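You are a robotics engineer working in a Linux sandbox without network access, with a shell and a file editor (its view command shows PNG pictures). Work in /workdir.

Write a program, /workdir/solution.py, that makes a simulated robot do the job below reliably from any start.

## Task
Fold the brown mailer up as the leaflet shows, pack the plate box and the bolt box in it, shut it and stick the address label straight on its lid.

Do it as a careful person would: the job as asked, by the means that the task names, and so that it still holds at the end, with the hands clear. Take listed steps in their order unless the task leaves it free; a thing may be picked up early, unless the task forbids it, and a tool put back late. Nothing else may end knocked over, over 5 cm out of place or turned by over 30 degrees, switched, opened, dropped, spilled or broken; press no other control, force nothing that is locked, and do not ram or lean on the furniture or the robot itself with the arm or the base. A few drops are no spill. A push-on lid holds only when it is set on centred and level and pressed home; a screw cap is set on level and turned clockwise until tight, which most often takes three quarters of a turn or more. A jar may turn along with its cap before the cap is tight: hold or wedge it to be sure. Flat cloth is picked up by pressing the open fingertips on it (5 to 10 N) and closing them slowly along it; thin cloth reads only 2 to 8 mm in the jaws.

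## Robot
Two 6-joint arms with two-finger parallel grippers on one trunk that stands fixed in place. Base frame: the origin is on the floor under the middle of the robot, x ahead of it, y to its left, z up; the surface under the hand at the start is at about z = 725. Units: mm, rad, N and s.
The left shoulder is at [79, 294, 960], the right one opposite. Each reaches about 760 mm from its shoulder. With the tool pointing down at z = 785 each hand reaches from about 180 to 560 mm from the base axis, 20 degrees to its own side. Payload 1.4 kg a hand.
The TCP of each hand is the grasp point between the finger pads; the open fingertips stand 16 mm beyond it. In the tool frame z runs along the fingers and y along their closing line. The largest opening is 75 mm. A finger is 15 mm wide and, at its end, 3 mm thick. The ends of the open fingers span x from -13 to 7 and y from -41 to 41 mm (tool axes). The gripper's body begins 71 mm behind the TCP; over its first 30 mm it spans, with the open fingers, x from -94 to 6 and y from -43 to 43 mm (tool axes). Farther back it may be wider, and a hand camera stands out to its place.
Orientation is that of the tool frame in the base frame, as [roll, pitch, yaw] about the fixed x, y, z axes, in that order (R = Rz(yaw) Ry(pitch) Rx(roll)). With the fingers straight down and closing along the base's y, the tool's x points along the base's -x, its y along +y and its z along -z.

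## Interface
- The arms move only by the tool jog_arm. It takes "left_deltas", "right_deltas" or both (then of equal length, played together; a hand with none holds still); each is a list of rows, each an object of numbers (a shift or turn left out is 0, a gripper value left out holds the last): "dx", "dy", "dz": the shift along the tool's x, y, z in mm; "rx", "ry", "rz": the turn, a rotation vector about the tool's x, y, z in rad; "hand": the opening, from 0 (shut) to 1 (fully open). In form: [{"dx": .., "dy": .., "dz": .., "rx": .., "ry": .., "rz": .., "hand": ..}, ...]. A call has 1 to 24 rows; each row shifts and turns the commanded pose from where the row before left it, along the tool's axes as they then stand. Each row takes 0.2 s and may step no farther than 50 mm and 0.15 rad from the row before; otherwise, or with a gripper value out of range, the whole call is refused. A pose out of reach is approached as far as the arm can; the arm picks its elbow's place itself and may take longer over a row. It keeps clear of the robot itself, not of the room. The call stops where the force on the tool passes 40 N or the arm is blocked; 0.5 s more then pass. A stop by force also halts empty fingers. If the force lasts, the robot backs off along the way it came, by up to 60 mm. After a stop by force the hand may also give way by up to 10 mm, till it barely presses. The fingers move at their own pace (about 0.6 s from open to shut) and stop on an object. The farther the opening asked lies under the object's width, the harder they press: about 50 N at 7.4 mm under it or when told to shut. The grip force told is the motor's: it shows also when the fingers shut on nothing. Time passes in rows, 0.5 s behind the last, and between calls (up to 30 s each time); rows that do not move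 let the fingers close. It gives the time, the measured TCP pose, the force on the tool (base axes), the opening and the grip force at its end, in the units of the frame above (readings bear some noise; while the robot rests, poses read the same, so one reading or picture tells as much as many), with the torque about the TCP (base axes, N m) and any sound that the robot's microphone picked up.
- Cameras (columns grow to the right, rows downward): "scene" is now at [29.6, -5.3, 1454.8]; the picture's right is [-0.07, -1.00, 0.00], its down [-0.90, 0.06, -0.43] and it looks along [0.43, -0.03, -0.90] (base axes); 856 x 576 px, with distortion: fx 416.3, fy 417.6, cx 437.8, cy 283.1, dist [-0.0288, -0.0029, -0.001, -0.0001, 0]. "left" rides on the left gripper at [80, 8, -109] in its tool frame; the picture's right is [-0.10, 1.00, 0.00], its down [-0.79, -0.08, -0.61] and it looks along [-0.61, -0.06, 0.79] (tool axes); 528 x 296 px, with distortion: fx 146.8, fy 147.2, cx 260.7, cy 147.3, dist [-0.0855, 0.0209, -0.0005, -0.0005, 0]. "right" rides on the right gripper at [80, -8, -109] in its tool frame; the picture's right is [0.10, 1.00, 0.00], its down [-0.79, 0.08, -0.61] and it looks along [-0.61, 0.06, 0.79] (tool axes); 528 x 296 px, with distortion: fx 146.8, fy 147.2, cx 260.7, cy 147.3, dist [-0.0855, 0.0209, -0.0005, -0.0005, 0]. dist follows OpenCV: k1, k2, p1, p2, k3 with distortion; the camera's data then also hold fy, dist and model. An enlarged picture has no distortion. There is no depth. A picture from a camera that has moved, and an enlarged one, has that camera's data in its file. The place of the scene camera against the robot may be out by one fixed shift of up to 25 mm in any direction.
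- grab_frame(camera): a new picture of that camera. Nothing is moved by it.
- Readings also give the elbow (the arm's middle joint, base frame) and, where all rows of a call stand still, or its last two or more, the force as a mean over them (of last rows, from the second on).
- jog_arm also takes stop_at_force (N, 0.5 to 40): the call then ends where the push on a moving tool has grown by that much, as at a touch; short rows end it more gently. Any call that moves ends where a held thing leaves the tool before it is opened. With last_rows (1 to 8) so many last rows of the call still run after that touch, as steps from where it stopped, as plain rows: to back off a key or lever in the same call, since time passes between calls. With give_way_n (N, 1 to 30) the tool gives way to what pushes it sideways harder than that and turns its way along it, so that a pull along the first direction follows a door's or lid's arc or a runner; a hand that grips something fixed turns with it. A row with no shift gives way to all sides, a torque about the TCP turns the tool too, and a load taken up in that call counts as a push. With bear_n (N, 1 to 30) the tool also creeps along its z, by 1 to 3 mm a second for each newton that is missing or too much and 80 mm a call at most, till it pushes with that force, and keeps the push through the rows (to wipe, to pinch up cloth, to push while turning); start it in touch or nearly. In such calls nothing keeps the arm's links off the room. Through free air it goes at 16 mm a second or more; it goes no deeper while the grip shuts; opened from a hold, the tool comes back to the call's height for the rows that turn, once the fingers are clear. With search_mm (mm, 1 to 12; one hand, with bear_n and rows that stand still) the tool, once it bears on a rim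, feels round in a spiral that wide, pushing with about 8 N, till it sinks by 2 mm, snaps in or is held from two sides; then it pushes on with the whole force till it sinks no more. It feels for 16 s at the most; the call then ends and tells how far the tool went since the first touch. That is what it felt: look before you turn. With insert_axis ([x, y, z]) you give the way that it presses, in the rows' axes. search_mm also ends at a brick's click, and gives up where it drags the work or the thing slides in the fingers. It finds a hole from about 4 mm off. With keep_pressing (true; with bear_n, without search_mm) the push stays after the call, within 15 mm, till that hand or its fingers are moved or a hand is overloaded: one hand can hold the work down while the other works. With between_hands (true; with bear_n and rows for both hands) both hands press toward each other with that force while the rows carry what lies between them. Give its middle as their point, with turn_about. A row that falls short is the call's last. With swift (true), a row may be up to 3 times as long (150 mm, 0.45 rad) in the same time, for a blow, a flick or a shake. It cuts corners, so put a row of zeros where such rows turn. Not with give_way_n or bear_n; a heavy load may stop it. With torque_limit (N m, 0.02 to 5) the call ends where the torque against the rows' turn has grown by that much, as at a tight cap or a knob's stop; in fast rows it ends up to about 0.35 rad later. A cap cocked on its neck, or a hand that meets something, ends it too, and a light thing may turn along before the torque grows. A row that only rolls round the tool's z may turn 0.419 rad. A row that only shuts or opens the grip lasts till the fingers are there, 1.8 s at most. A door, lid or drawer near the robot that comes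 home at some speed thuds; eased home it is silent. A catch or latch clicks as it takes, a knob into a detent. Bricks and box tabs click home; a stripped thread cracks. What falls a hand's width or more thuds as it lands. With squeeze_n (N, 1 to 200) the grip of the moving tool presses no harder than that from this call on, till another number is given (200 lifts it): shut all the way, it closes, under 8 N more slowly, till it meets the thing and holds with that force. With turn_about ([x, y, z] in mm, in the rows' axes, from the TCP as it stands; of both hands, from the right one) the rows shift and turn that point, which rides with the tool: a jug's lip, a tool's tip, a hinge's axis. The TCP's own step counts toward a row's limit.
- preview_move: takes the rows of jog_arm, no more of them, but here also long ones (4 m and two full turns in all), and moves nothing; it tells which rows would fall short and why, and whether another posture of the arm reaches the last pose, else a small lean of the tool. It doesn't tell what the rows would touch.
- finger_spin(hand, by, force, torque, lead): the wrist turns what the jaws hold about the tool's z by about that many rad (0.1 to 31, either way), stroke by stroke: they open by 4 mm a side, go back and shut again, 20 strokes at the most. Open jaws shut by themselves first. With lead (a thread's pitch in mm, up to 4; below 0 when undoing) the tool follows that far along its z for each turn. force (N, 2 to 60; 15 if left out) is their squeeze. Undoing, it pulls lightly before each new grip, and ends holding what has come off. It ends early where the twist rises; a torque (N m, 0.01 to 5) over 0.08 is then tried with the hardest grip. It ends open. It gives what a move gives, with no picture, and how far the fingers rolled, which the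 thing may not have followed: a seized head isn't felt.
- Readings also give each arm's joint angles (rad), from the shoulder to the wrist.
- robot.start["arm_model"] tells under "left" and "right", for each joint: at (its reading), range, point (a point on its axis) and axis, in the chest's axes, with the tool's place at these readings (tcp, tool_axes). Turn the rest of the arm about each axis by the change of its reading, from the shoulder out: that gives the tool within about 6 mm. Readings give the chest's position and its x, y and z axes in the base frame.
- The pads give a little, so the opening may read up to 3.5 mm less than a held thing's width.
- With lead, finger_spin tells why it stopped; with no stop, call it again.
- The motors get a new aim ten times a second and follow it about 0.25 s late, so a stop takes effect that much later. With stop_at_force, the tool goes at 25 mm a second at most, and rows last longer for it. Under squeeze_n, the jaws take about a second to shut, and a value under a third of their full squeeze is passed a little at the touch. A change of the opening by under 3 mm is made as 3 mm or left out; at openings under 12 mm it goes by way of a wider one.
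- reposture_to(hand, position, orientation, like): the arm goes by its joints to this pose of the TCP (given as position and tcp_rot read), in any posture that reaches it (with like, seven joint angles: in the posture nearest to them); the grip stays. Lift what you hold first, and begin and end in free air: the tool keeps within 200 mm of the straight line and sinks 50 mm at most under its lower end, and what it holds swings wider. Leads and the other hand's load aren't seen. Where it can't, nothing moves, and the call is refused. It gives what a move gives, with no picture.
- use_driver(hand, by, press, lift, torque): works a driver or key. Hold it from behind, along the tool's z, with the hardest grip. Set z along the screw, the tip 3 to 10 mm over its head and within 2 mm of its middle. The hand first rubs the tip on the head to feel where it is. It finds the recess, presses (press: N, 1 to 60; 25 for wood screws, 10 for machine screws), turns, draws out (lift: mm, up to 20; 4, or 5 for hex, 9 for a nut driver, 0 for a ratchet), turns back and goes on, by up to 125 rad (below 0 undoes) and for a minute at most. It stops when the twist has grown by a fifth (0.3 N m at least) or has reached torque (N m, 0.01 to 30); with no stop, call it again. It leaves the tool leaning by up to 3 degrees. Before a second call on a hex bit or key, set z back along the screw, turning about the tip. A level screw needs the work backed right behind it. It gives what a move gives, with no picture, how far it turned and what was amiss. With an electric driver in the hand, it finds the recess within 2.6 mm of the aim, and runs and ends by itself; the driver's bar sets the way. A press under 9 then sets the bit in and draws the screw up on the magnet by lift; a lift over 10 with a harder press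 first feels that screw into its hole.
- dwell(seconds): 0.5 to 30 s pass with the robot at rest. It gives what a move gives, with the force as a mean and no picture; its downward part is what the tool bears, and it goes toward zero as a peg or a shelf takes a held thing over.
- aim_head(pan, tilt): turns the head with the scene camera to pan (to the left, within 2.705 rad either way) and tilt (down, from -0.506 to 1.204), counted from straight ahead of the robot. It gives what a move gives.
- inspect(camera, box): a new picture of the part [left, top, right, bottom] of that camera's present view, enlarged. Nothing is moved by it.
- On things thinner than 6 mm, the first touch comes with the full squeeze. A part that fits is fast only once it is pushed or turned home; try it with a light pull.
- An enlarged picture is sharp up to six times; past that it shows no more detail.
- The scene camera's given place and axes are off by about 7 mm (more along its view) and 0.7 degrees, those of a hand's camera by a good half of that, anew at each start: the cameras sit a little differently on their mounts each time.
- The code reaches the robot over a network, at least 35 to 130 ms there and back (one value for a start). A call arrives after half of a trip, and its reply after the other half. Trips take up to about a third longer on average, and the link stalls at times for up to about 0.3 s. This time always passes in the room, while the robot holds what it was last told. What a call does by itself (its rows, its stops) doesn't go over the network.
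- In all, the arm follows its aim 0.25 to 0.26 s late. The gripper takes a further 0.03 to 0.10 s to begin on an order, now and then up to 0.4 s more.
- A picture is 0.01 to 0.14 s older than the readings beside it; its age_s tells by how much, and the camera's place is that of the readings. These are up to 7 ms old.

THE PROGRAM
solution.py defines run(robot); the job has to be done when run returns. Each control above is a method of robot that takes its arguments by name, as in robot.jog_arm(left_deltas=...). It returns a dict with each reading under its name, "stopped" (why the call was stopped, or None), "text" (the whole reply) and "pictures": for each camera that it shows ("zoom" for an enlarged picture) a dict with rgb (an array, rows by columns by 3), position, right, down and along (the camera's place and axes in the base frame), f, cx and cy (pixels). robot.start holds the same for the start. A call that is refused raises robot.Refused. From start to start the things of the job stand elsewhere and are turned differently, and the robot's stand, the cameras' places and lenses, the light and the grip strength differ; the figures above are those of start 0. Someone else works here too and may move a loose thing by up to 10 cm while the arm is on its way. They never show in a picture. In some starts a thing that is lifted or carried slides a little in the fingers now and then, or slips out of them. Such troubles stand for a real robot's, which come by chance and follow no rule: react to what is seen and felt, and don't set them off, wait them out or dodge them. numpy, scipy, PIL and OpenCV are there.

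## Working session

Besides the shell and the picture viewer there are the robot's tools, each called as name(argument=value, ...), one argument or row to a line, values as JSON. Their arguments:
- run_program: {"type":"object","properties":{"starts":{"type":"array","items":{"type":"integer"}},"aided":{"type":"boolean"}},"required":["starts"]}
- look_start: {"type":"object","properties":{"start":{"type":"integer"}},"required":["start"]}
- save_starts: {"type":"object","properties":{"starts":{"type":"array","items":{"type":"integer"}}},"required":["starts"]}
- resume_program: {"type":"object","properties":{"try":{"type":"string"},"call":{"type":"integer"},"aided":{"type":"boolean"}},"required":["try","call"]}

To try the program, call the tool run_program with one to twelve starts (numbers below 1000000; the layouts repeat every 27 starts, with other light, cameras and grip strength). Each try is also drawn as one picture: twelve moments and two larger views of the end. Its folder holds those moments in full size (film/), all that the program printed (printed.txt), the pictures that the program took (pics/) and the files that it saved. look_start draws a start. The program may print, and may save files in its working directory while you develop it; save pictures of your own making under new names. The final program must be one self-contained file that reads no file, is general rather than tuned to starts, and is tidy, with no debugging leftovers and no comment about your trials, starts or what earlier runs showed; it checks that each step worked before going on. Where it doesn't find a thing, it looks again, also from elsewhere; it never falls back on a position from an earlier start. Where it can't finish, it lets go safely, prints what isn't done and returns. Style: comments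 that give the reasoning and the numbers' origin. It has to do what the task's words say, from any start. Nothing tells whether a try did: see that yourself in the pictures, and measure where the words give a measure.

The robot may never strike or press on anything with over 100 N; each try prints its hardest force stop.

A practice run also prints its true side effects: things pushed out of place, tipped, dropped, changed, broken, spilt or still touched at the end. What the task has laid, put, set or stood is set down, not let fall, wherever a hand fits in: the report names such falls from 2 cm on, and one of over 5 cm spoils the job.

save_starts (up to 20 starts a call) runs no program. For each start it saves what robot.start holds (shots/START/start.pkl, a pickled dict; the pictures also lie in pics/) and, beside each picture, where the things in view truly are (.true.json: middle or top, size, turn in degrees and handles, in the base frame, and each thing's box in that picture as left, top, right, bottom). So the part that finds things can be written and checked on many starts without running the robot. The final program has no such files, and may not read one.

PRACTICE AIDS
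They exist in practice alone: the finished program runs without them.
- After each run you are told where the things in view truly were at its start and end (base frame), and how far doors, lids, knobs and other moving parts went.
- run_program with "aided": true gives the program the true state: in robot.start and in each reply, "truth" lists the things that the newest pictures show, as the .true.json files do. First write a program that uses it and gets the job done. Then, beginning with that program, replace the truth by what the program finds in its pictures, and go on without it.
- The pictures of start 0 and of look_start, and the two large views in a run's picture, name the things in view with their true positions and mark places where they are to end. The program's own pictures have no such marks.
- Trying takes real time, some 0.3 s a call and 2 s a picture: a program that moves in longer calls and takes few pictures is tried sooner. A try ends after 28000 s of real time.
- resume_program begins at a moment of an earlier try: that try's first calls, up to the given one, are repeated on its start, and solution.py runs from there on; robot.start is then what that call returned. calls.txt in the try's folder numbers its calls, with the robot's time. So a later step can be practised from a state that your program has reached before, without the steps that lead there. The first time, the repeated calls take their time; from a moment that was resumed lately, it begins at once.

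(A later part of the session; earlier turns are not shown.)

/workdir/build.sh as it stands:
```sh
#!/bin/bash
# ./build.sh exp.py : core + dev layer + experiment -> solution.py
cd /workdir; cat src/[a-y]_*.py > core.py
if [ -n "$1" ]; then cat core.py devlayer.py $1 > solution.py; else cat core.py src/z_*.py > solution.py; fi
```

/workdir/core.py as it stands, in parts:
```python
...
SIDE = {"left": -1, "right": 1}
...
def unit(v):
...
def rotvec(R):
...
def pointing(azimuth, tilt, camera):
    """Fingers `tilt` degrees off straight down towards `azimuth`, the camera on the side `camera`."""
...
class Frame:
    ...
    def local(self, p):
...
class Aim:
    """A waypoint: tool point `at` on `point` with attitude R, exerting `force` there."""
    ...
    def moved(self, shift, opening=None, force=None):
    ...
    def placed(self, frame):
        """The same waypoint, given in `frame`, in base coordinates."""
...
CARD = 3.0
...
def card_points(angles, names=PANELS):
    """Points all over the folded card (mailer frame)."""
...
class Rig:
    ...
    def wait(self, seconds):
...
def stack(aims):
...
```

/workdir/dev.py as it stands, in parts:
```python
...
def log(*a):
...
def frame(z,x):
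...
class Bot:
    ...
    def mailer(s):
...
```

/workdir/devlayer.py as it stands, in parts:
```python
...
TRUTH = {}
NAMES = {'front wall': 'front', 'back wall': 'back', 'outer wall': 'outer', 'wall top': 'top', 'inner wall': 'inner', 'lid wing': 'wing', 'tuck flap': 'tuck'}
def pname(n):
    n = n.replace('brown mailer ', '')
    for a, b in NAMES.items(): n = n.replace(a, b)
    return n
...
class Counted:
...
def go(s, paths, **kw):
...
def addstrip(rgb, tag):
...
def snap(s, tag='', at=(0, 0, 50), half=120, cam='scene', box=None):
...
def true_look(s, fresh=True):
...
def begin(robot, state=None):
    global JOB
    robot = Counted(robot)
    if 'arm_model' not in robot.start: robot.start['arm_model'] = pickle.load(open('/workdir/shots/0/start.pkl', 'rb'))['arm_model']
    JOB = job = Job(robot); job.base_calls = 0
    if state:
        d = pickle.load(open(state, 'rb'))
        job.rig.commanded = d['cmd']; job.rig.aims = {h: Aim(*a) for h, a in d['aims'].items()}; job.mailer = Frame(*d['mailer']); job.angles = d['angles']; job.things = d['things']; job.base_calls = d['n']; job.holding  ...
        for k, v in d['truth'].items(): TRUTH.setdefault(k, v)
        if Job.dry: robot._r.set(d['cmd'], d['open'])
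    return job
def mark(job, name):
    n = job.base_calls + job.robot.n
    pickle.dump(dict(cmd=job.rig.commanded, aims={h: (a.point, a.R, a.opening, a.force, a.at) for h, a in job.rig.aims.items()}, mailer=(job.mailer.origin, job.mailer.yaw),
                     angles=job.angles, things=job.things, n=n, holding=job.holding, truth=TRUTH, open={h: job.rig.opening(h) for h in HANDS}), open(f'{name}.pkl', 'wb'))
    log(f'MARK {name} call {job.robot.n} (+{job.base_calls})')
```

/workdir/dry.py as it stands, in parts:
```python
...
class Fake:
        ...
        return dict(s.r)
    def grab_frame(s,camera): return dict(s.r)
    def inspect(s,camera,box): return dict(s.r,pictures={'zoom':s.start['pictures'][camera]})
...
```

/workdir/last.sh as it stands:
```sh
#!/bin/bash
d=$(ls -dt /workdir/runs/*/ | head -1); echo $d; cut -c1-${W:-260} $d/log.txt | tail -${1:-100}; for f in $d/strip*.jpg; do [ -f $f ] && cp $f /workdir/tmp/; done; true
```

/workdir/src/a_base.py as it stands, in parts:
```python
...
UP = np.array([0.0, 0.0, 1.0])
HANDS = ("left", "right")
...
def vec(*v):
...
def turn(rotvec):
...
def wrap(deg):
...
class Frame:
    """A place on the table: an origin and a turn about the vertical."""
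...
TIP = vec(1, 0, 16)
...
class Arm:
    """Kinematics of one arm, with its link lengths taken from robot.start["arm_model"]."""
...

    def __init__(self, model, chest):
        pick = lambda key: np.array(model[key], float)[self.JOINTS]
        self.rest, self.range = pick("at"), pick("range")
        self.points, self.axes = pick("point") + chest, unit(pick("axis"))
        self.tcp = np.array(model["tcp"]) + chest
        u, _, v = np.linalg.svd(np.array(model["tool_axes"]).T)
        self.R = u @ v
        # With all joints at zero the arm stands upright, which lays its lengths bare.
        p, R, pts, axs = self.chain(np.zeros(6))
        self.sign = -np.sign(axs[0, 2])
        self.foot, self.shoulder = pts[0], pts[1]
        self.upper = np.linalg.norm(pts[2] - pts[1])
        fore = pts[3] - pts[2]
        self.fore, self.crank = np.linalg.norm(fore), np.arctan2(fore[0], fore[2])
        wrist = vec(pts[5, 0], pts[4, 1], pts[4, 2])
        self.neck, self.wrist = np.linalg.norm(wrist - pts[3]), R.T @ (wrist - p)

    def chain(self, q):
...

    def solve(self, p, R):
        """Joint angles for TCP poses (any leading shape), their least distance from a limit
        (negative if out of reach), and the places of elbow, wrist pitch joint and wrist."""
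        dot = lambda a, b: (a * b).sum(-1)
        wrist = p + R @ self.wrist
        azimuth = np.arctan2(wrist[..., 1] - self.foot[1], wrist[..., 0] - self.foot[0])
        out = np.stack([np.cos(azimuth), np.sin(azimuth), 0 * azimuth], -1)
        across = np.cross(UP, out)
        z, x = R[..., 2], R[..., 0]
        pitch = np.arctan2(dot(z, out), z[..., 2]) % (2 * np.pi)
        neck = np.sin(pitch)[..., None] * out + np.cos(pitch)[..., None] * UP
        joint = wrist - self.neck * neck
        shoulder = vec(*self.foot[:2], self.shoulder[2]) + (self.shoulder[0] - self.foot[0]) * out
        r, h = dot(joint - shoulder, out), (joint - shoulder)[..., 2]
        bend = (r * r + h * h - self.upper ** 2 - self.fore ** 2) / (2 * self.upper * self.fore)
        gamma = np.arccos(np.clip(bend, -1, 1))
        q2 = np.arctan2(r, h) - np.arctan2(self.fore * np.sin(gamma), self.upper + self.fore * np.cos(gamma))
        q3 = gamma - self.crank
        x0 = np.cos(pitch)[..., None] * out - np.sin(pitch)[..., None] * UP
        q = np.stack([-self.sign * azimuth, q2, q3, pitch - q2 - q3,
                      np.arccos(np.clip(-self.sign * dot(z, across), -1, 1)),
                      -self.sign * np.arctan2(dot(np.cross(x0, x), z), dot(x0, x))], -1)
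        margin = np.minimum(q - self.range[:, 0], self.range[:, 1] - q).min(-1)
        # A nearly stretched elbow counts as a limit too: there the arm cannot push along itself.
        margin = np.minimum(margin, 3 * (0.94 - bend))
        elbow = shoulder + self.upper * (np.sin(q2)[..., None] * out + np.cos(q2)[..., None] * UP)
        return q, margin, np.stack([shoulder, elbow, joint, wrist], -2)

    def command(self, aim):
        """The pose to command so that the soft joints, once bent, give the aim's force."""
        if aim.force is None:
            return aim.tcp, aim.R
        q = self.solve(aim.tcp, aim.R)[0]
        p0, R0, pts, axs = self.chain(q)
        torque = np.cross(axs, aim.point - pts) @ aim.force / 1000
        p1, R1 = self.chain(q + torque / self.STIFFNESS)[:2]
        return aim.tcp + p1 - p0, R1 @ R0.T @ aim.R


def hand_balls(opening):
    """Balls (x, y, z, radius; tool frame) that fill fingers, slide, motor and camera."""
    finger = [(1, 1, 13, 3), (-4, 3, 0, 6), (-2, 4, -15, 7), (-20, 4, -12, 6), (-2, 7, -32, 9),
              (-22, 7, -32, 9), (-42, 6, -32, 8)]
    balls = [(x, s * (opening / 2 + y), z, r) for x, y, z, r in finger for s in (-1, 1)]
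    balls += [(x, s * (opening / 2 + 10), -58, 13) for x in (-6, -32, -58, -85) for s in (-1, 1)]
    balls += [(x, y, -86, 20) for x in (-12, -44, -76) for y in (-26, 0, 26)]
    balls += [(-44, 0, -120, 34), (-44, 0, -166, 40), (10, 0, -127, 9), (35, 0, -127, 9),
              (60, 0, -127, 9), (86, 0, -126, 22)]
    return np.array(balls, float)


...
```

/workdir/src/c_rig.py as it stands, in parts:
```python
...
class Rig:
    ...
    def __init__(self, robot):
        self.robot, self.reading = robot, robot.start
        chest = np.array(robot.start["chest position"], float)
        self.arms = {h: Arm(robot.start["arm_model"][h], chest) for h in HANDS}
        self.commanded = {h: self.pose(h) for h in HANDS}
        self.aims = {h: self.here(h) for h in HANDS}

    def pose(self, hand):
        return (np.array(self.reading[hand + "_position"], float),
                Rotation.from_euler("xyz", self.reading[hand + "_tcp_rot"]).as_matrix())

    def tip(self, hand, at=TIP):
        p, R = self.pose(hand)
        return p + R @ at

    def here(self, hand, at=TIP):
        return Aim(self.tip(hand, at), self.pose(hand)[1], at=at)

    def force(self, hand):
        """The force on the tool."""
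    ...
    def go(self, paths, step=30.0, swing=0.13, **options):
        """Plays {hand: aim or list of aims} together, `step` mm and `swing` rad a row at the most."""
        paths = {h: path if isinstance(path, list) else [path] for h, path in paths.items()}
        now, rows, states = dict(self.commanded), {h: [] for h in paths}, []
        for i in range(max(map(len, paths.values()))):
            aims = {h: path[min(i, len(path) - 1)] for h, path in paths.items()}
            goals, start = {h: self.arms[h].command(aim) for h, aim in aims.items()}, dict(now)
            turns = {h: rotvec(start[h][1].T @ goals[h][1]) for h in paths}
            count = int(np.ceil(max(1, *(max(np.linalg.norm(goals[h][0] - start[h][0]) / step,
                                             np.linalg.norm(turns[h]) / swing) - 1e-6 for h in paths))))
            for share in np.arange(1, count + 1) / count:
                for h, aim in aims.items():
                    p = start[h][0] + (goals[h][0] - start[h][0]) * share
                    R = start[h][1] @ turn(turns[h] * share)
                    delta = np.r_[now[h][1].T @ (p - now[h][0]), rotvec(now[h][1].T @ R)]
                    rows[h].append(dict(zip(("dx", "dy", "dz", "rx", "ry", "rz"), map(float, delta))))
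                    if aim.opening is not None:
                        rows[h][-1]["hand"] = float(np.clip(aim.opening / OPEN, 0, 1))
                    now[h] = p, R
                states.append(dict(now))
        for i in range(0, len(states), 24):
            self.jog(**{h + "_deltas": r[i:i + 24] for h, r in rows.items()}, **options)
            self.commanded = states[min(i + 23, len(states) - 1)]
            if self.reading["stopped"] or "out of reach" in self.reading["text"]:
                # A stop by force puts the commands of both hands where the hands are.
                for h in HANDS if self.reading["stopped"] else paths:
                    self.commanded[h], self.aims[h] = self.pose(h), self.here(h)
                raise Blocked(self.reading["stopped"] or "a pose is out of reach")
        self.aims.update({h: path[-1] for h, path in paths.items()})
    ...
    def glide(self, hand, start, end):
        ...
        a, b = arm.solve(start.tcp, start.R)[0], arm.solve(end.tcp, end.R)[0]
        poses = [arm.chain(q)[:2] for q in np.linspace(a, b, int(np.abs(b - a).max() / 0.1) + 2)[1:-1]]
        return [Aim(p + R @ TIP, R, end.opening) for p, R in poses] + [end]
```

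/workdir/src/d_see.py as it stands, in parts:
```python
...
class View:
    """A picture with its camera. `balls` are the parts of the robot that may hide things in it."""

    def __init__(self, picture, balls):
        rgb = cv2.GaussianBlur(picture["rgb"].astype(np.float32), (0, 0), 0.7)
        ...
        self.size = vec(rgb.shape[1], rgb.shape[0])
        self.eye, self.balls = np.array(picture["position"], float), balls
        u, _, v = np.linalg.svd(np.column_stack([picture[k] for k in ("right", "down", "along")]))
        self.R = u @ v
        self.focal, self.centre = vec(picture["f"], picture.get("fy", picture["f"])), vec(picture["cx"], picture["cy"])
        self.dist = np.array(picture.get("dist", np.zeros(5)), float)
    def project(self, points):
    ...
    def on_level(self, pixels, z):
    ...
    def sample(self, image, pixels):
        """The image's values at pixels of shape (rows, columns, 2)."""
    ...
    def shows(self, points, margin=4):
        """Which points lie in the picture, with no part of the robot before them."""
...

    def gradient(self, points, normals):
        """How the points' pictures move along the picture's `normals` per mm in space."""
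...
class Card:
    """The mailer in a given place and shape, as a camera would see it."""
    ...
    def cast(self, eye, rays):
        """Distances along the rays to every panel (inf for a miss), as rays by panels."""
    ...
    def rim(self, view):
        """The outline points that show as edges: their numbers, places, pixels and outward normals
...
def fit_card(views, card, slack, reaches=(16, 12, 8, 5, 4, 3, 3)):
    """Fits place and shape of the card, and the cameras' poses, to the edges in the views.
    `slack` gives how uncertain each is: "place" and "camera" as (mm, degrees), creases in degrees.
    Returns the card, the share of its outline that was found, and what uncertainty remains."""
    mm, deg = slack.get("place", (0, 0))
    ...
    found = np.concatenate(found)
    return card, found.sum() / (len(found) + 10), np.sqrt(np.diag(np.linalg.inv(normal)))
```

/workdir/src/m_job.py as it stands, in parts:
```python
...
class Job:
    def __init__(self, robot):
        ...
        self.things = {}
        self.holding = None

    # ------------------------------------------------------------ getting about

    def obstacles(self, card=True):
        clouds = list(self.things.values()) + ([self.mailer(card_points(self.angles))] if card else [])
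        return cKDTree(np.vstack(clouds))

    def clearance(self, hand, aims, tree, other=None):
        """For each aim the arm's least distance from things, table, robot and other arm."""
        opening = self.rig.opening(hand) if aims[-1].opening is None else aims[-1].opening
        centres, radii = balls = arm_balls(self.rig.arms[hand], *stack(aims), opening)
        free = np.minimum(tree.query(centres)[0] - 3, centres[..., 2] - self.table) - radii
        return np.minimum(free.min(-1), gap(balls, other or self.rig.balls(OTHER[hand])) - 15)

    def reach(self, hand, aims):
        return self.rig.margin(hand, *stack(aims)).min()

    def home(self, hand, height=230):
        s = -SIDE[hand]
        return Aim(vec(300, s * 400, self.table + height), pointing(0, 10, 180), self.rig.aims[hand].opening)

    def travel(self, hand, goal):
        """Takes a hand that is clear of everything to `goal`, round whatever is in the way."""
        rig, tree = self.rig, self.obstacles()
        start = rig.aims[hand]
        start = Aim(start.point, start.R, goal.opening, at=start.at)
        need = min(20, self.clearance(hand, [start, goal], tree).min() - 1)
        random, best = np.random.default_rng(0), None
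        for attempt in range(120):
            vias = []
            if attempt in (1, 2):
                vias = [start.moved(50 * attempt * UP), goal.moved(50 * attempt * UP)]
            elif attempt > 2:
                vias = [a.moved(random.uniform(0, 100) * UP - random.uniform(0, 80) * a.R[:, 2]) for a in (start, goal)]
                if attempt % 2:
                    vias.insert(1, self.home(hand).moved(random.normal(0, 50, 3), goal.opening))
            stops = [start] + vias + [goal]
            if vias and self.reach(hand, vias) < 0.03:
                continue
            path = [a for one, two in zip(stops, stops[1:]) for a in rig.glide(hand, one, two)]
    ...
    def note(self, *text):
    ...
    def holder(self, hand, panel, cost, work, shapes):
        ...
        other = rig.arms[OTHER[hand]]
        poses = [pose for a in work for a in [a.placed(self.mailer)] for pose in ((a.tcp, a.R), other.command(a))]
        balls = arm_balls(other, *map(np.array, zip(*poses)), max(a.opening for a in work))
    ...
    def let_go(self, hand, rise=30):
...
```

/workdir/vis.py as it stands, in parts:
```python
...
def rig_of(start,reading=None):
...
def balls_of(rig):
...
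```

```bash
cd /workdir
python3 - <<'E'
s=open('src/a_base.py').read()
s=s.replace('''    def __init__(self, model, chest):
        pick''','''    # What the calibration may find, as standard deviations: offsets of the six joints (degrees), a shift
    # of the whole arm (mm), and the hand camera's shift (mm) and turn (degrees) on its mount.
    SLACK = vec(1, 1, 1, 4, 4, 4, 10, 10, 10, 3, 3, 3, 0.4, 0.4, 0.4)

    def __init__(self, model, chest):
        self.errors = np.zeros(len(self.SLACK))
        pick''')
s=s.replace('''    def solve(self, p, R):
        """Joint angles for TCP poses (any leading shape), their least distance from a limit
        (negative if out of reach), and the places of elbow, wrist pitch joint and wrist."""
        dot = lambda a, b: (a * b).sum(-1)
        wrist = p + R @ self.wrist
''','''    def solve(self, p, R, true=True):
        """Joint readings for true (or read) TCP poses of any leading shape, their least distance from a
        limit (negative if out of reach), and the places of shoulder, elbow, wrist pitch joint and wrist."""
        dot = lambda a, b: (a * b).sum(-1)
        offsets, shift = np.radians(self.errors[:6]) * true, self.errors[6:9] * true
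        wrist = p - shift + R @ self.wrist
''')
s=s.replace('''                      -self.sign * np.arctan2(dot(np.cross(x0, x), z), dot(x0, x))], -1)
''','''                      -self.sign * np.arctan2(dot(np.cross(x0, x), z), dot(x0, x))], -1) - offsets
''')
s=s.replace('''        return q, margin, np.stack([shoulder, elbow, joint, wrist], -2)
''','''        return q, margin, np.stack([shoulder, elbow, joint, wrist], -2) + shift

    def place(self, q, errors=None):
        """The true pose at these joint readings."""
        errors = self.errors if errors is None else errors
        p, R = self.chain(q + np.radians(errors[:6]))[:2]
        return p + errors[6:9], R

    def true(self, p, R, errors=None):
        """The true pose for a pose as it is read."""
        q = self.solve(p, R, False)[0]
        (p0, R0), (p1, R1) = self.chain(q)[:2], self.place(q, errors)
        return p + p1 - p0, R1 @ R0.T @ R
''')
s=s[:s.index('    def command(self, aim):')]+'''    def command(self, aim):
        """The pose to command so that the soft joints, once bent, give the aim's pose and force."""
        q = self.solve(aim.tcp, aim.R)[0]
        p0, R0 = self.place(q)
        if aim.force is not None:
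            pts, axs = self.chain(q + np.radians(self.errors[:6]))[2:]
            q = q + np.cross(axs, aim.point - self.errors[6:9] - pts) @ aim.force / 1000 / self.STIFFNESS
        p1, R1 = self.chain(q)[:2]
        return aim.tcp + p1 - p0, R1 @ R0.T @ aim.R


'''+s[s.index('def hand_balls'):]
open('src/a_base.py','w').write(s)

s=open('src/c_rig.py').read()
s=s.replace('''        self.commanded = {h: self.pose(h) for h in HANDS}
        self.aims''','''        self.commanded = {h: self.read(h) for h in HANDS}
        self.mounts = {h: (robot.start["pictures"][h]["position"] - self.read(h)[0]) @ self.read(h)[1] for h in HANDS}
        self.aims''')
s=s.replace('''    def pose(self, hand):
        return (np.array''','''    def read(self, hand):
        return (np.array''')
s=s.replace('''    def tip(self, hand, at=TIP):''','''    def pose(self, hand):
        return self.arms[hand].true(*self.read(hand))

    def camera_error(self, hand, read, errors=None):
        """The rigid motion (R, t) from where the hand's camera is said to be to where it is."""
        arm = self.arms[hand]
        errors = arm.errors if errors is None else errors
        p, R = arm.true(*read, errors)
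        Q = R @ turn(np.radians(errors[12:])) @ read[1].T
        return Q, p + R @ (self.mounts[hand] + errors[9:12]) - Q @ (read[0] + read[1] @ self.mounts[hand])

    def tip(self, hand, at=TIP):''')
s=s.replace("self.commanded[h], self.aims[h] = self.pose(h), self.here(h)","self.commanded[h], self.aims[h] = self.read(h), self.here(h)")
s=s.replace("poses = [arm.chain(q)[:2] for q in","poses = [arm.place(q) for q in")
open('src/c_rig.py','w').write(s)

s=open('src/d_see.py').read()
s=s.replace('''    def __init__(self, picture, balls):''','''    def __init__(self, picture, balls, error=(np.eye(3), np.zeros(3))):''')
s=s.replace('''        self.eye, self.balls = np.array(picture["position"], float), balls
''','')
s=s.replace('''        self.R = u @ v
''','''        self.told = np.array(picture["position"], float), u @ v
        self.eye, self.R, self.balls = error[0] @ self.told[0] + error[1], error[0] @ self.told[1], balls
''')
s=s.replace('''    def gradient(self''','''    def error(self):
        """The rigid motion from where the camera was said to be to where it is now taken to be."""
        Q = self.R @ self.told[1].T
        return Q, self.eye - Q @ self.told[0]

    def gradient(self''')
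s=s.replace("np.sqrt(np.diag(np.linalg.inv(normal)))","np.linalg.inv(normal)").replace("and what uncertainty remains","and the remaining covariance")
s+='''

class Map:
    """A view redrawn as if from straight above, for things at height z; rows run along x, columns along y."""

    LOW, HIGH = vec(140, -700), vec(900, 800)

    def __init__(self, view, z, cell):
        self.cell, self.z = cell, z
        x, y = np.meshgrid(*[np.arange(a, b, cell) for a, b in zip(self.LOW, self.HIGH)], indexing="ij")
        self.points = np.stack([x, y, 0 * x + z], -1)
        pixels = view.project(self.points)
        self.rgb, self.warm = view.sample(view.rgb, pixels), view.sample(view.warm, pixels)
        self.seen = view.shows(self.points.reshape(-1, 3)).reshape(x.shape)
        # Most of what lies before the robot is bare table, which gives the camera's colour cast.
        middle = self.seen & (x > 320) & (x < 680) & (np.abs(y) < 550)
        self.table_warm = np.percentile(self.warm[middle], 35)
        self.table_rgb = np.median(self.rgb[middle & (np.abs(self.warm - self.table_warm) < 0.02)], 0)


def locate_card(view, angles, z):
    """Searches the whole table for the card in the given shape, by its brown outline."""
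    chart = Map(view, z + CARD, 4)
    warm = chart.warm - chart.table_warm
    brown = (np.clip(warm / 0.03 - 2, -1, 1) * chart.seen * (warm < 0.25)).astype(np.float32)
    best, half = (-np.inf,), 100
    for yaw in range(-180, 180, 4):
        points = Frame(vec(400, 0, z), yaw)(card_points(angles))
        shadow = view.on_level(view.project(points), z + CARD)[:, :2] - (400, 0)
        mask = np.zeros((2 * half + 1,) * 2, np.uint8)
        mask[tuple(np.clip(np.round(shadow / chart.cell).astype(int) + half, 0, 2 * half).T)] = 1
        mask = cv2.morphologyEx(mask, cv2.MORPH_CLOSE, np.ones((6, 6)))
        kernel = 2.0 * mask - cv2.dilate(mask, np.ones((13, 13)))
        score = cv2.filter2D(brown, -1, kernel.astype(np.float32), borderType=cv2.BORDER_CONSTANT) / np.abs(kernel).sum()
        cell = np.unravel_index(score.argmax(), score.shape)
        if score[cell] > best[0]:
            best = score[cell], Frame(chart.points[cell] - CARD * UP, yaw)
    return best
'''
open('src/d_see.py','w').write(s)
E
./build.sh exp.py; cat > t1.py <<'E'
from vis import *
for s in range(27):
    st=pickle.load(open(f'shots/{s}/start.pkl','rb')); rig=rig_of(st); t=time.time()
    T={t['name']:t for f in glob.glob(f'shots/{s}/pics/*.true.json') for t in json.load(open(f))['things']}['brown mailer']
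    v=View(st['pictures']['scene'],balls_of(rig)); sc,f=locate_card(v,{},725.)
    c,q,cov=fit_card([v],Card(f,{}),dict(place=(15,4),camera=(7,.7)),(8,6,4,3,3))
    print(s,f'{sc:.2f} {q:.2f}',c.frame.origin-T['centre'],round(wrap(c.frame.yaw-T['yaw']),1),v.eye-v.told[0],end=' ;'+'\n'*(s%3==2))
print(time.time()-t)
for h in HANDS:
    p,R=rig.read(h); q=np.array(st[h+'_joint angles'])[Arm.JOINTS]; print(rig.arms[h].chain(q)[0]-p,(rig.arms[h].solve(p,R)[0]-q)*1000)
E
python3 t1.py
```

```text
0 0.90 0.92 [ 8.2 -3.4 -1. ] 0.1 [ 0.6  0.3 -6.7] ;1 0.73 0.90 [ 6.4 -0.7 -1. ] 0.2 [ 1.2  1.2 -6. ] ;2 0.74 0.92 [-7.9 -2.5 -1. ] -0.3 [  1.5   0.5 -12.7] ;
3 0.56 0.55 [ 0.7 -9.2 -1. ] -0.5 [  1.4  -0.8 -15.2] ;4 0.68 0.88 [-11.  -6.  -1.] 0.0 [-2.4  0.2  1.1] ;5 0.86 0.92 [ 6.3 -3.1 -1. ] -0.4 [  1.7   0.  -15.6] ;
6 0.55 0.86 [-0.  -5.1 -1. ] 0.2 [  3.5   2.  -12.9] ;7 0.67 0.82 [-12.6  20.7  -1. ] 0.5 [ 1.7  1.2 -9.4] ;8 0.82 0.91 [-3.1 11.5 -1. ] 1.0 [-1.3  1.2 -0.9] ;
9 0.69 0.81 [-2.2  5.1 -1. ] -0.9 [-0.8 -1.8 -6.6] ;10 0.59 0.89 [-6.9 13.4 -1. ] 0.2 [  1.1   1.2 -11.4] ;11 0.70 0.90 [-8.5 -4.4 -1. ] 0.0 [ 0.5  0.3 -6.5] ;
12 0.60 0.89 [-3.6 -9.9 -1. ] 0.6 [  2.5   0.2 -15.6] ;13 0.79 0.83 [ 6.6  7.9 -1. ] 0.4 [  2.5   2.9 -10.2] ;14 0.64 0.91 [ 5.  -2.3 -1. ] -0.3 [-0.9 -0.4 -0.8] ;
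15 0.61 0.89 [ 4.1 -8.7 -1. ] -0.6 [-0.2 -0.5 -6.6] ;16 0.93 0.93 [-12.  -1.  -1.] -0.7 [  0.4  -0.6 -11.3] ;17 0.64 0.88 [ 3.  -6.6 -1. ] 0.5 [ 0.4  0.4 -5.1] ;
18 0.64 0.69 [14.5  1.1 -1. ] -0.0 [-0.5 -0.  -4.6] ;19 0.72 0.89 [-14.1   0.2  -1. ] -0.2 [  1.3  -0.  -11.7] ;20 0.76 0.89 [-0.2 11.4 -1. ] 0.1 [  0.5   0.1 -19.9] ;
21 0.76 0.90 [ 6.   7.3 -1. ] 0.5 [-0.2 -0.1 -6.5] ;22 0.74 0.88 [-10.2  -1.8  -1. ] 0.3 [  0.   -1.6 -14.3] ;23 0.68 0.75 [  7.2 -11.4  -1. ] -0.1 [  3.6   0.5 -15.6] ;
24 0.73 0.91 [ 4.1  2.3 -1. ] 0.2 [ 0.4  1.  -3.1] ;25 0.51 0.92 [-11.4  -0.4  -1. ] -0.2 [-2.1 -0.8  5.2] ;26 0.68 0.74 [ 1.   3.8 -1. ] 0.6 [ 0.6  1.6 -7.8] ;
0.47971320152282715
[-0.2 -0.1 -0.5] [-0.2  0.3 -2.5  1.2  0.4 -0.8]
[ 0.1 -0.3 -0.3] [ 0.4 -1.6  0.8 -1.5 -0.5 -0.1]
```

```bash
cd /workdir && cat >> src/d_see.py <<'E'


class Calibration:
    """Finds the errors of both arms' readings from hand pictures of the flat blank. The blank's own place
    is part of the answer, so that hands and scene camera end up in one frame."""

    def __init__(self, rig, frame):
        self.rig, self.first, self.shots = rig, frame, []
        self.slack = np.r_[Arm.SLACK, Arm.SLACK, 15, 15, 1]
        self.found = np.zeros(len(self.slack))

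    def frame(self, found=None):
        x, y, yaw = (self.found if found is None else found)[-3:]
        return Frame(self.first.origin + vec(x, y, 0), self.first.yaw + yaw)

    def miss(self, shot, found):
        """From where the model puts the camera to where the picture puts it (mm, degrees)."""
        hand, read, told, eye, R = shot
        Q, t = self.rig.camera_error(hand, read, found[:-3].reshape(2, -1)[HANDS.index(hand)])
        frame = self.frame(found)
        return np.r_[frame(eye) - Q @ told[0] - t, np.degrees(rotvec(frame.R @ R @ (Q @ told[1]).T))]

    def add(self, hand, view, covariance):
        frame = self.frame()
        shot = hand, self.rig.read(hand), view.told, frame.local(view.eye), frame.R.T @ view.R
        # Play in the joints adds about half a millimetre and a fifth of a degree to the picture's own doubt.
        white = np.linalg.inv(np.linalg.cholesky(covariance + np.diag(np.repeat((0.5, 0.2), 3) ** 2)))
        here = self.miss(shot, self.found)
        slope = np.array([self.miss(shot, self.found + 0.01 * step) - here for step in np.diag(self.slack)]).T / 0.01
        self.shots.append((shot, white, white @ slope))
        slopes = np.vstack([slope for _, _, slope in self.shots])
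        for scale in (50, 10, 5, 4):
            misses = np.array([white @ self.miss(shot, self.found) for shot, white, _ in self.shots])
            weight = np.repeat(1 / (1 + (misses ** 2).sum(1) / scale ** 2), 6)
            step = np.linalg.solve((slopes.T * weight) @ slopes + np.eye(len(self.slack)),
                                   (slopes.T * weight) @ misses.ravel() + self.found / self.slack)
            self.found = self.found - step * self.slack
        for h, errors in zip(HANDS, self.found[:-3].reshape(2, -1)):
            self.rig.arms[h].errors = errors
        return np.linalg.norm(misses, axis=1)
E
python3 - <<'E'
s=open('src/m_job.py').read()
s=s.replace('''        self.holding = None

    # ------------------------------------------------------------ getting about
''','''        self.holding = None
        self.scene, self.scene_error = robot.start["pictures"]["scene"], (np.eye(3), np.zeros(3))

    # ------------------------------------------------------------ looking

    def view(self, camera, points=None):
        """A new picture; with `points` an enlarged one of the part that shows them."""
        rig = self.rig
        error = self.scene_error if camera == "scene" else rig.camera_error(camera, rig.read(camera))
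        balls = [rig.balls(h, rig.here(h)) for h in HANDS]
        balls = np.vstack([b[0] for b in balls]), np.concatenate([b[1] for b in balls])
        if points is None:
            picture = self.robot.grab_frame(camera=camera)["pictures"][camera]
            self.scene = picture if camera == "scene" else self.scene
        else:
            whole = View(self.scene, balls, error)
            pixels = whole.project(points)
            low, high = np.maximum(pixels.min(0) - 20, 0), np.minimum(pixels.max(0) + 20, whole.size - 1)
            picture = self.robot.inspect(camera=camera, box=[int(v) for v in (*low, *high)])["pictures"]["zoom"]
        return View(picture, balls, error)

    def find_blank(self):
        view = self.view("scene")
        frame = locate_card(view, {}, self.table)[1]
        card, share, _ = fit_card([view], Card(frame, {}), {"place": (15, 4), "camera": (3, 0.3)}, (8, 6, 4, 3, 3))
        self.mailer = card.frame
        return share

    def viewpoints(self, hand, count):
        """Poses over the blank whose pictures show much of its outline, with the wrist as varied as can be."""
        random, tree, outline = np.random.default_rng(1), self.obstacles(), self.mailer(card_points({}))
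        options = []
        while len(options) < 150:
            R = pointing(random.uniform(-180, 180), random.uniform(0, 55), random.uniform(-180, 180))
            aim = Aim(self.mailer(random.uniform(-200, 200), random.uniform(-130, 250), random.uniform(60, 140)), R, 0)
            # The hand's camera sits 80 mm out and 109 mm back, and looks 38 degrees across the fingers.
            sight = unit(outline - aim.tcp - R @ vec(80, 0, -109)) @ R
            shown = (np.abs(sight @ vec(0.79, 0, 0.61)) < 0.85 * (sight @ vec(-0.61, 0, 0.79))) & (sight[:, 0] > -0.85)
            if shown.mean() > 0.55 and self.reach(hand, [aim]) > 0.2 and self.clearance(hand, [aim], tree)[0] > 50:
                options.append(aim)
        joints = self.rig.arms[hand].solve(*stack(options))[0]
        chosen = [int(np.argmax([a.point[2] - 200 * a.R[2, 2] for a in options]))]
        while len(chosen) < count:
            chosen.append(np.linalg.norm(joints[:, None] - joints[chosen], axis=2).min(1).argmax())
        return [options[chosen[0]]] + [options[i] for i in sorted(chosen[1:], key=lambda i: joints[i, 5])]

    def calibrate(self):
        calibration = Calibration(self.rig, self.mailer)
        for hand in HANDS:
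            for aim in self.viewpoints(hand, 8):
                self.travel(hand, aim)
                self.rig.wait(0.5)
                view = self.view(hand)
                _, share, covariance = fit_card([view], Card(self.mailer, {}), {"camera": (15, 5)}, (25, 25, 16, 12, 8, 5, 4, 3, 3))
                if share > 0.65:
                    misses = calibration.add(hand, view, covariance[-6:, -6:])
                    self.mailer = calibration.frame()
                self.note(f"calibrate {hand} share {share:.2f} last miss {misses[-1]:.1f}")
            self.travel(hand, self.home(hand))
        view = self.view("scene", self.mailer(card_points({})))
        share = fit_card([view], Card(self.mailer, {}), {"camera": (15, 1)}, (40, 30, 16, 12, 8, 5, 4, 3, 3))[1]
        self.scene_error = view.error()
        self.note(f"calibrated {calibration.found * 10} misses {misses * 10} scene {share:.2f} {view.eye - view.told[0]}")

    # ------------------------------------------------------------ getting about
''')
s=s.replace("poses = [pose for a in work for a in [a.placed(self.mailer)] for pose in ((a.tcp, a.R), other.command(a))]","poses = [pose for a in work for a in [a.placed(self.mailer)] for pose in ((a.tcp, a.R), other.true(*other.command(a)))]")
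open('src/m_job.py','w').write(s)
s=open('devlayer.py').read()
s=s.replace("job.holding = d.get('holding')\n","job.holding = d.get('holding')\n        for h, e in d.get('errors', {}).items(): job.rig.arms[h].errors = e\n        job.scene_error = d.get('scene_error', job.scene_error); job.scene = d.get('scene', job.scene); job.rig.mounts = d.get('mounts', job.rig.mounts); job.gauge = d.get('gauge')\n")
s=s.replace("holding=job.holding,","holding=job.holding, errors={h: job.rig.arms[h].errors for h in HANDS}, scene_error=job.scene_error, scene=job.scene, mounts=job.rig.mounts, gauge=job.gauge,")
s=s.replace("    JOB = job = Job(robot); job.base_calls = 0\n","    if 'scene' not in robot.start.get('pictures', {}) or 'left' not in robot.start['pictures']: robot.start['pictures'] = pickle.load(open('/workdir/shots/0/start.pkl', 'rb'))['pictures']\n    JOB = job = Job(robot); job.base_calls = 0; job.gauge = None\n")
s=s.replace("robot = Counted(robot)\n","robot = Counted(robot); robot.start = dict(robot.start)\n")
s+='''def overlay(job, view, card, tag=''):
    im = np.ascontiguousarray(view.rgb.astype('uint8')); k = 960 / im.shape[1]; im = cv2.resize(im, None, fx=k, fy=k, interpolation=cv2.INTER_CUBIC)
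    keep, points, pixels, normals, on = card.rim(view)
    for p, o in zip(pixels, on): cv2.circle(im, tuple(np.round(((p + .5) * k - .5) * 8).astype(int)), 12, (0, 0, 255) if o else (255, 0, 0), -1, cv2.LINE_AA, 3)
    addstrip(im, tag)
'''
open('devlayer.py','w').write(s)
s=open('dry.py').read()
s=s.replace("def grab_frame(s,camera): return dict(s.r)","def grab_frame(s,camera): return dict(pictures=s.start['pictures'])")
open('dry.py','w').write(s)
E
cat > exp.py <<'E'
def run(robot):
    job = begin(robot); true_look(job); rig = job.rig; true = job.mailer
    for h in HANDS: job.travel(h, job.home(h))
    log(job.find_blank(), job.mailer.origin, job.mailer.yaw)
    if Job.dry:
        for h in HANDS:
            for a in job.viewpoints(h, 8): job.travel(h, a)
            job.travel(h, job.home(h))
        return
    job.calibrate(); log(job.mailer.origin * 10, job.mailer.yaw, 'true', true.origin, true.yaw)
    mark(job, 'calibrated')
    # check: touch the table and the card, look at the tip
    for h in HANDS:
        for spot, R in (((-40 * -SIDE[h], -62), pointing(90, 0, 90 + 90 * -SIDE[h])), ((SIDE[h] * 108, 62), pointing(90 + 70 * SIDE[h], 45, -90)), ((SIDE[h] * 171, 0), pointing(90, 25, -90))):
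            a = Aim((*spot, CARD), R, 0).placed(job.mailer)
            job.travel(h, a.moved(30 * UP)); rig.go({h: [a.moved(6 * UP)]}, step=8); rig.wait(0.5)
            for F in (None, -3 * UP, -20 * UP):
                if F is not None: rig.go({h: a.moved(-2 * UP, force=F)}); rig.wait(0.5)
                v = job.view(h); e0, R0 = v.eye, v.R
                c, q, cov = fit_card([v], Card(job.mailer, {}), {'camera': (8, 3)}, (12, 8, 5, 4, 3, 3))
                tip = rig.tip(h); Q = v.R @ R0.T
                log(h, f'{q:.2f} tip-aim', (tip - a.point) * 10, 'vision-tip', (v.eye + Q @ (tip - e0) - tip) * 10, 'rot', np.degrees(rotvec(Q)) * 10, 'F', rig.force(h), 'sd', np.sqrt(np.diag(cov))[-6:] * 10)
            job.snap('tip', cam=h, box=[190, 100, 340, 200])
            job.let_go(h)
        job.travel(h, job.home(h))
E
./build.sh exp.py && python3 dry.py 10 'WARN|attempt [0-9][0-9]'
```

```text
Traceback (most recent call last):
  File "/workdir/dry.py", line 31, in <module>
    try: runpy.run_path('/workdir/solution.py')['run'](f); print('dry ok',f.n,'calls',round(f.r['time_s']),'s; cpu',round(time.time()-t,1))
         ~~~~~~~~~~~~~~~~~~~~~~~~~~~~~~~~~~~~~~~~~~~~~^^^
  File "/workdir/solution.py", line 1112, in run
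    log(job.find_blank(), job.mailer.origin, job.mailer.yaw)
        ~~~~~~~~~~~~~~^^
  File "/workdir/solution.py", line 754, in find_blank
    card, share, _ = fit_card([view], Card(frame, {}), {"place": (15, 4), "camera": (3, 0.3)}, (8, 6, 4, 3, 3))
                                      ~~~~^^^^^^^^^^^
  File "/workdir/solution.py", line 541, in __init__
    self.R = np.array([frame.R @ poses[name][0] for name in NAMES])
                                 ~~~~~^^^^^^
KeyError: 'front wall'
```

```bash
cd /workdir && sed -i "s/^NAMES = {'front wall'/SHORT = {'front wall'/; s/for a, b in NAMES.items()/for a, b in SHORT.items()/" devlayer.py && ./build.sh exp.py && python3 dry.py 10 'WARN|attempt [0-9][0-9]'
```

```text
dry ok 22 calls 80 s; cpu 1.6
```

run_program(
  starts=[10],
  aided=true,
)

```text
start 10: the program ran to its end; ended at 191 s after 132 calls; force stops 0; side effects: none; picture: runs/046_start10/film.png
truly, at the start (base frame, mm): brown mailer middle [394.0, 21.0, 726.0], turned -90.0 degrees; plate box middle [336.0, 366.0, 735.0], turned -179.0 degrees; brown mailer inside top [398.0, 21.0, 728.0], turned -90.0 degrees; bolt box middle [536.0, 351.0, 734.0], turned 176.0 degrees; address label middle [570.0, -256.0, 800.0], turned -124.0 degrees; brown mailer left inner wall middle [394.0, 230.0, 726.0], turned to 0.0 degrees (shut 90.0, open 0.0); brown mailer left wall top middle [394.0, 196.0, 726.0], turned to 0.0 degrees (shut 90.0, open 0.0); brown mailer left outer wall middle [394.0, 161.0, 726.0], turned to 0.0 degrees (shut 90.0, open 0.0); brown mailer right front ear middle [302.0, -111.0, 726.0], turned to -0.0 degrees (shut 90.0, open 0.0); brown mailer front wall middle [301.0, 21.0, 726.0], turned to 0.0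 degrees (shut 90.0, open 0.0); brown mailer left front ear middle [302.0, 153.0, 726.0], turned to -0.0 degrees (shut 90.0, open 0.0); brown mailer left back ear middle [486.0, 153.0, 726.0], turned to 0.0 degrees (shut 90.0, open 0.0); brown mailer right outer wall middle [394.0, -119.0, 726.0], turned to 0.0 degrees (shut 90.0, open 0.0); brown mailer right wall top middle [393.0, -154.0, 726.0], turned to 0.0 degrees (shut 90.0, open 0.0); brown mailer right inner wall middle [393.0, -188.0, 726.0], turned to 0.0 degrees (shut 90.0, open 0.0); brown mailer right back ear middle [485.0, -112.0, 726.0], turned to 0.0 degrees (shut 90.0, open 0.0)
truly, at the end (base frame, mm): brown mailer middle [394.0, 21.0, 727.0], turned -90.0 degrees; plate box middle [336.0, 366.0, 735.0], turned -179.0 degrees; brown mailer inside top [398.0, 21.0, 728.0], turned -90.0 degrees; bolt box middle [536.0, 351.0, 734.0], turned 176.0 degrees; address label middle [570.0, -256.0, 800.0], turned -124.0 degrees; brown mailer left inner wall middle [394.0, 230.0, 727.0], turned to -0.0 degrees (shut 90.0, open 0.0); brown mailer left wall top middle [394.0, 196.0, 727.0], turned to 0.2 degrees (shut 90.0, open 0.0); brown mailer right inner wall middle [393.0, -188.0, 727.0], turned to 0.0 degrees (shut 90.0, open 0.0); brown mailer left front ear middle [302.0, 153.0, 727.0], turned to 0.0 degrees (shut 90.0, open 0.0); brown mailer left outer wall middle [394.0, 161.0, 727.0], turned to 0.5 degrees (shut 90.0, open 0.0); brown mailer right wall top middle [393.0, -154.0, 727.0], turned to 0.4 degrees (shut 90.0, open 0.0); brown mailer right front ear middle [302.0, -111.0, 727.0], turned to 0.0 degrees (shut 90.0, open 0.0); brown mailer right outer wall middle [394.0, -119.0, 727.0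], turned to -0.0 degrees (shut 90.0, open 0.0); brown mailer left back ear middle [486.0, 153.0, 727.0], turned to 0.0 degrees (shut 90.0, open 0.0); label feeder middle [608.0, -281.0, 762.0], turned -124.0 degrees; brown mailer right back ear middle [485.0, -112.0, 727.0], turned to 0.0 degrees (shut 90.0, open 0.0)
truly, parts that move: brown mailer left inner wall turns from 90 (shut) to 0 (open) degrees: 0 at the start, 0 to 0 on the way, -0 at the end; brown mailer left wall top turns from 90 (shut) to 0 (open) degrees: 0 at the start, 0 to 0.2 on the way, 0.2 at the end; brown mailer left outer wall turns from 90 (shut) to 0 (open) degrees: 0 at the start, 0 to 0.5 on the way, 0.5 at the end; brown mailer right front ear turns from 90 (shut) to 0 (open) degrees: -0 at the start, -0 to -0 on the way, 0 at the end; brown mailer front wall turns from 90 (shut) to 0 (open) degrees: 0 at the start, 0 to 0 on the way, 0 at the end; brown mailer left front ear turns from 90 (shut) to 0 (open) degrees: -0 at the start, -0 to -0 on the way, 0 at the end; brown mailer left back ear turns from 90 (shut) to 0 (open) degrees: 0 at the start, 0 to 0 on the way, 0 at the end; brown mailer right outer wall turns from 90 (shut) to 0 (open) degrees: 0 at the start, 0 to 0 on the way, -0 at the end
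```

```bash
cd /workdir && W=420 ./last.sh | grep -vE "travel|slide|let_go|SNAP"
```

```text
/workdir/runs/046_start10/
0.9037037037037037 [386.  32. 725.] -89.64961626091005
   calibrate left share 0.87 last miss 0.1
   calibrate left share 0.92 last miss 1.3
   calibrate left share 0.75 last miss 0.8
   calibrate left share 0.90 last miss 1.0
   calibrate left share 0.96 last miss 2.8
   calibrate left share 0.94 last miss 1.8
   calibrate left share 0.94 last miss 3.2
   calibrate left share 0.94 last miss 2.1
   calibrate right share 0.87 last miss 0.1
   calibrate right share 0.86 last miss 0.8
   calibrate right share 0.55 last miss 0.8
   calibrate right share 0.88 last miss 0.5
   calibrate right share 0.94 last miss 1.3
   calibrate right share 0.58 last miss 1.3
   calibrate right share 0.93 last miss 1.0
   calibrate right share 0.87 last miss 1.8
   calibrated [  1.  -2.   2.  36.  26.   1.  47.  16. -37.  17.  -1. -20.   1.  -3.   0.   6.  -1.   7. -14.  -1.   2. -53.   8.  45.  49.  39. -16.  -3.  -4.  -2.  15. -54.   1.] misses [23. 15. 15. 12. 42. 20. 32. 21. 12.  8.  6. 15. 11. 18.] scene 0.92 [  1.  -6. -13.]
[3877.  269. 7250.] -89.52963676373432 true [394.  21. 725.] -90.0
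MARK calibrated call 57 (+0)
left 0.87 tip-aim [ -7. -13.  85.] vision-tip [ 5. 11. -4.] rot [ 2. -2.  2.] F [-0. -0. -0.] sd [14. 18. 11.  3.  2.  3.]
left 0.80 tip-aim [-28.  -5.   4.] vision-tip [11. 14.  1.] rot [ 3. -2.  3.] F [-1.  0.  4.] sd [19. 19. 19.  4.  3.  3.]
left 0.79 tip-aim [-42. -11. -22.] vision-tip [23. 22. 26.] rot [ 5. -6.  3.] F [-1.  1. 20.] sd [19. 18. 19.  4.  3.  3.]
left 0.52 tip-aim [-2. 18. 69.] vision-tip [ 12. -11.  18.] rot [-0. -1. -2.] F [-1.  0.  1.] sd [20. 13. 14.  2.  2.  4.]
left 0.52 tip-aim [-25.  31.  -2.] vision-tip [21. -8. 28.] rot [-1. -1. -1.] F [ 0. -0.  4.] sd [20. 13. 13.  2.  1.  4.]
left 0.50 tip-aim [-33.  55. -58.] vision-tip [ 33. -32.  79.] rot [-10.  -5.  -3.] F [ 0.  0. 20.] sd [20. 14. 14.  2.  1.  4.]
left 0.52 tip-aim [-2. -4. 81.] vision-tip [ -0. -10.  20.] rot [-2. -3.  2.] F [1. 1. 0.] sd [ 8.  9. 10.  1.  2.  2.]
left 0.51 tip-aim [-50.  15.   4.] vision-tip [ 5. -5. 26.] rot [-1. -4.  3.] F [-2.  1.  7.] sd [ 9.  8. 10.  1.  2.  2.]
left 0.51 tip-aim [-92.  26. -30.] vision-tip [ 46. -19.  59.] rot [ -1. -13.   3.] F [-1. -0. 21.] sd [ 9.  8. 10.  1.  2.  2.]
right 0.83 tip-aim [16. 11. 86.] vision-tip [ 11. -10. -15.] rot [ 0. -1. -3.] F [0. 0. 1.] sd [15. 17. 13.  3.  3.  3.]
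right 0.78 tip-aim [12. 12. 35.] vision-tip [ 14. -13. -13.] rot [-1. -1. -2.] F [-0.  1.  5.] sd [19. 17. 20.  4.  3.  3.]
right 0.79 tip-aim [-5. 16. 19.] vision-tip [ 29. -17.   7.] rot [-1. -5. -3.] F [ 0.  0. 22.] sd [19. 18. 18.  4.  3.  3.]
right 0.57 tip-aim [-13.  -5.  74.] vision-tip [-15.  -0.  -4.] rot [-0. -3.  2.] F [-2. -0.  0.] sd [21. 14. 14.  2.  2.  4.]
right 0.55 tip-aim [-17.  -4.  37.] vision-tip [-9. -3.  6.] rot [ 1. -3.  1.] F [-1. -1.  6.] sd [21. 15. 14.  2.  1.  4.]
right 0.56 tip-aim [-38. -28.  -3.] vision-tip [11. 19. 44.] rot [ 9. -8.  2.] F [-1.  0. 22.] sd [21. 14. 14.  2.  1.  4.]
right 0.50 tip-aim [15. 17. 93.] vision-tip [-20.   8.  -0.] rot [ 2. -1. -1.] F [ 1. -0.  0.] sd [9. 9. 9. 1. 1. 2.]
right 0.54 tip-aim [-18.  -1.  43.] vision-tip [-16.   7.   1.] rot [ 2. -2. -1.] F [-1. -2.  9.] sd [9. 8. 9. 1. 1. 2.]
right 0.54 tip-aim [-56. -13.  17.] vision-tip [22. 17. 24.] rot [  3. -10.  -3.] F [-1. -1. 26.] sd [9. 8. 9. 1. 1. 2.]
```

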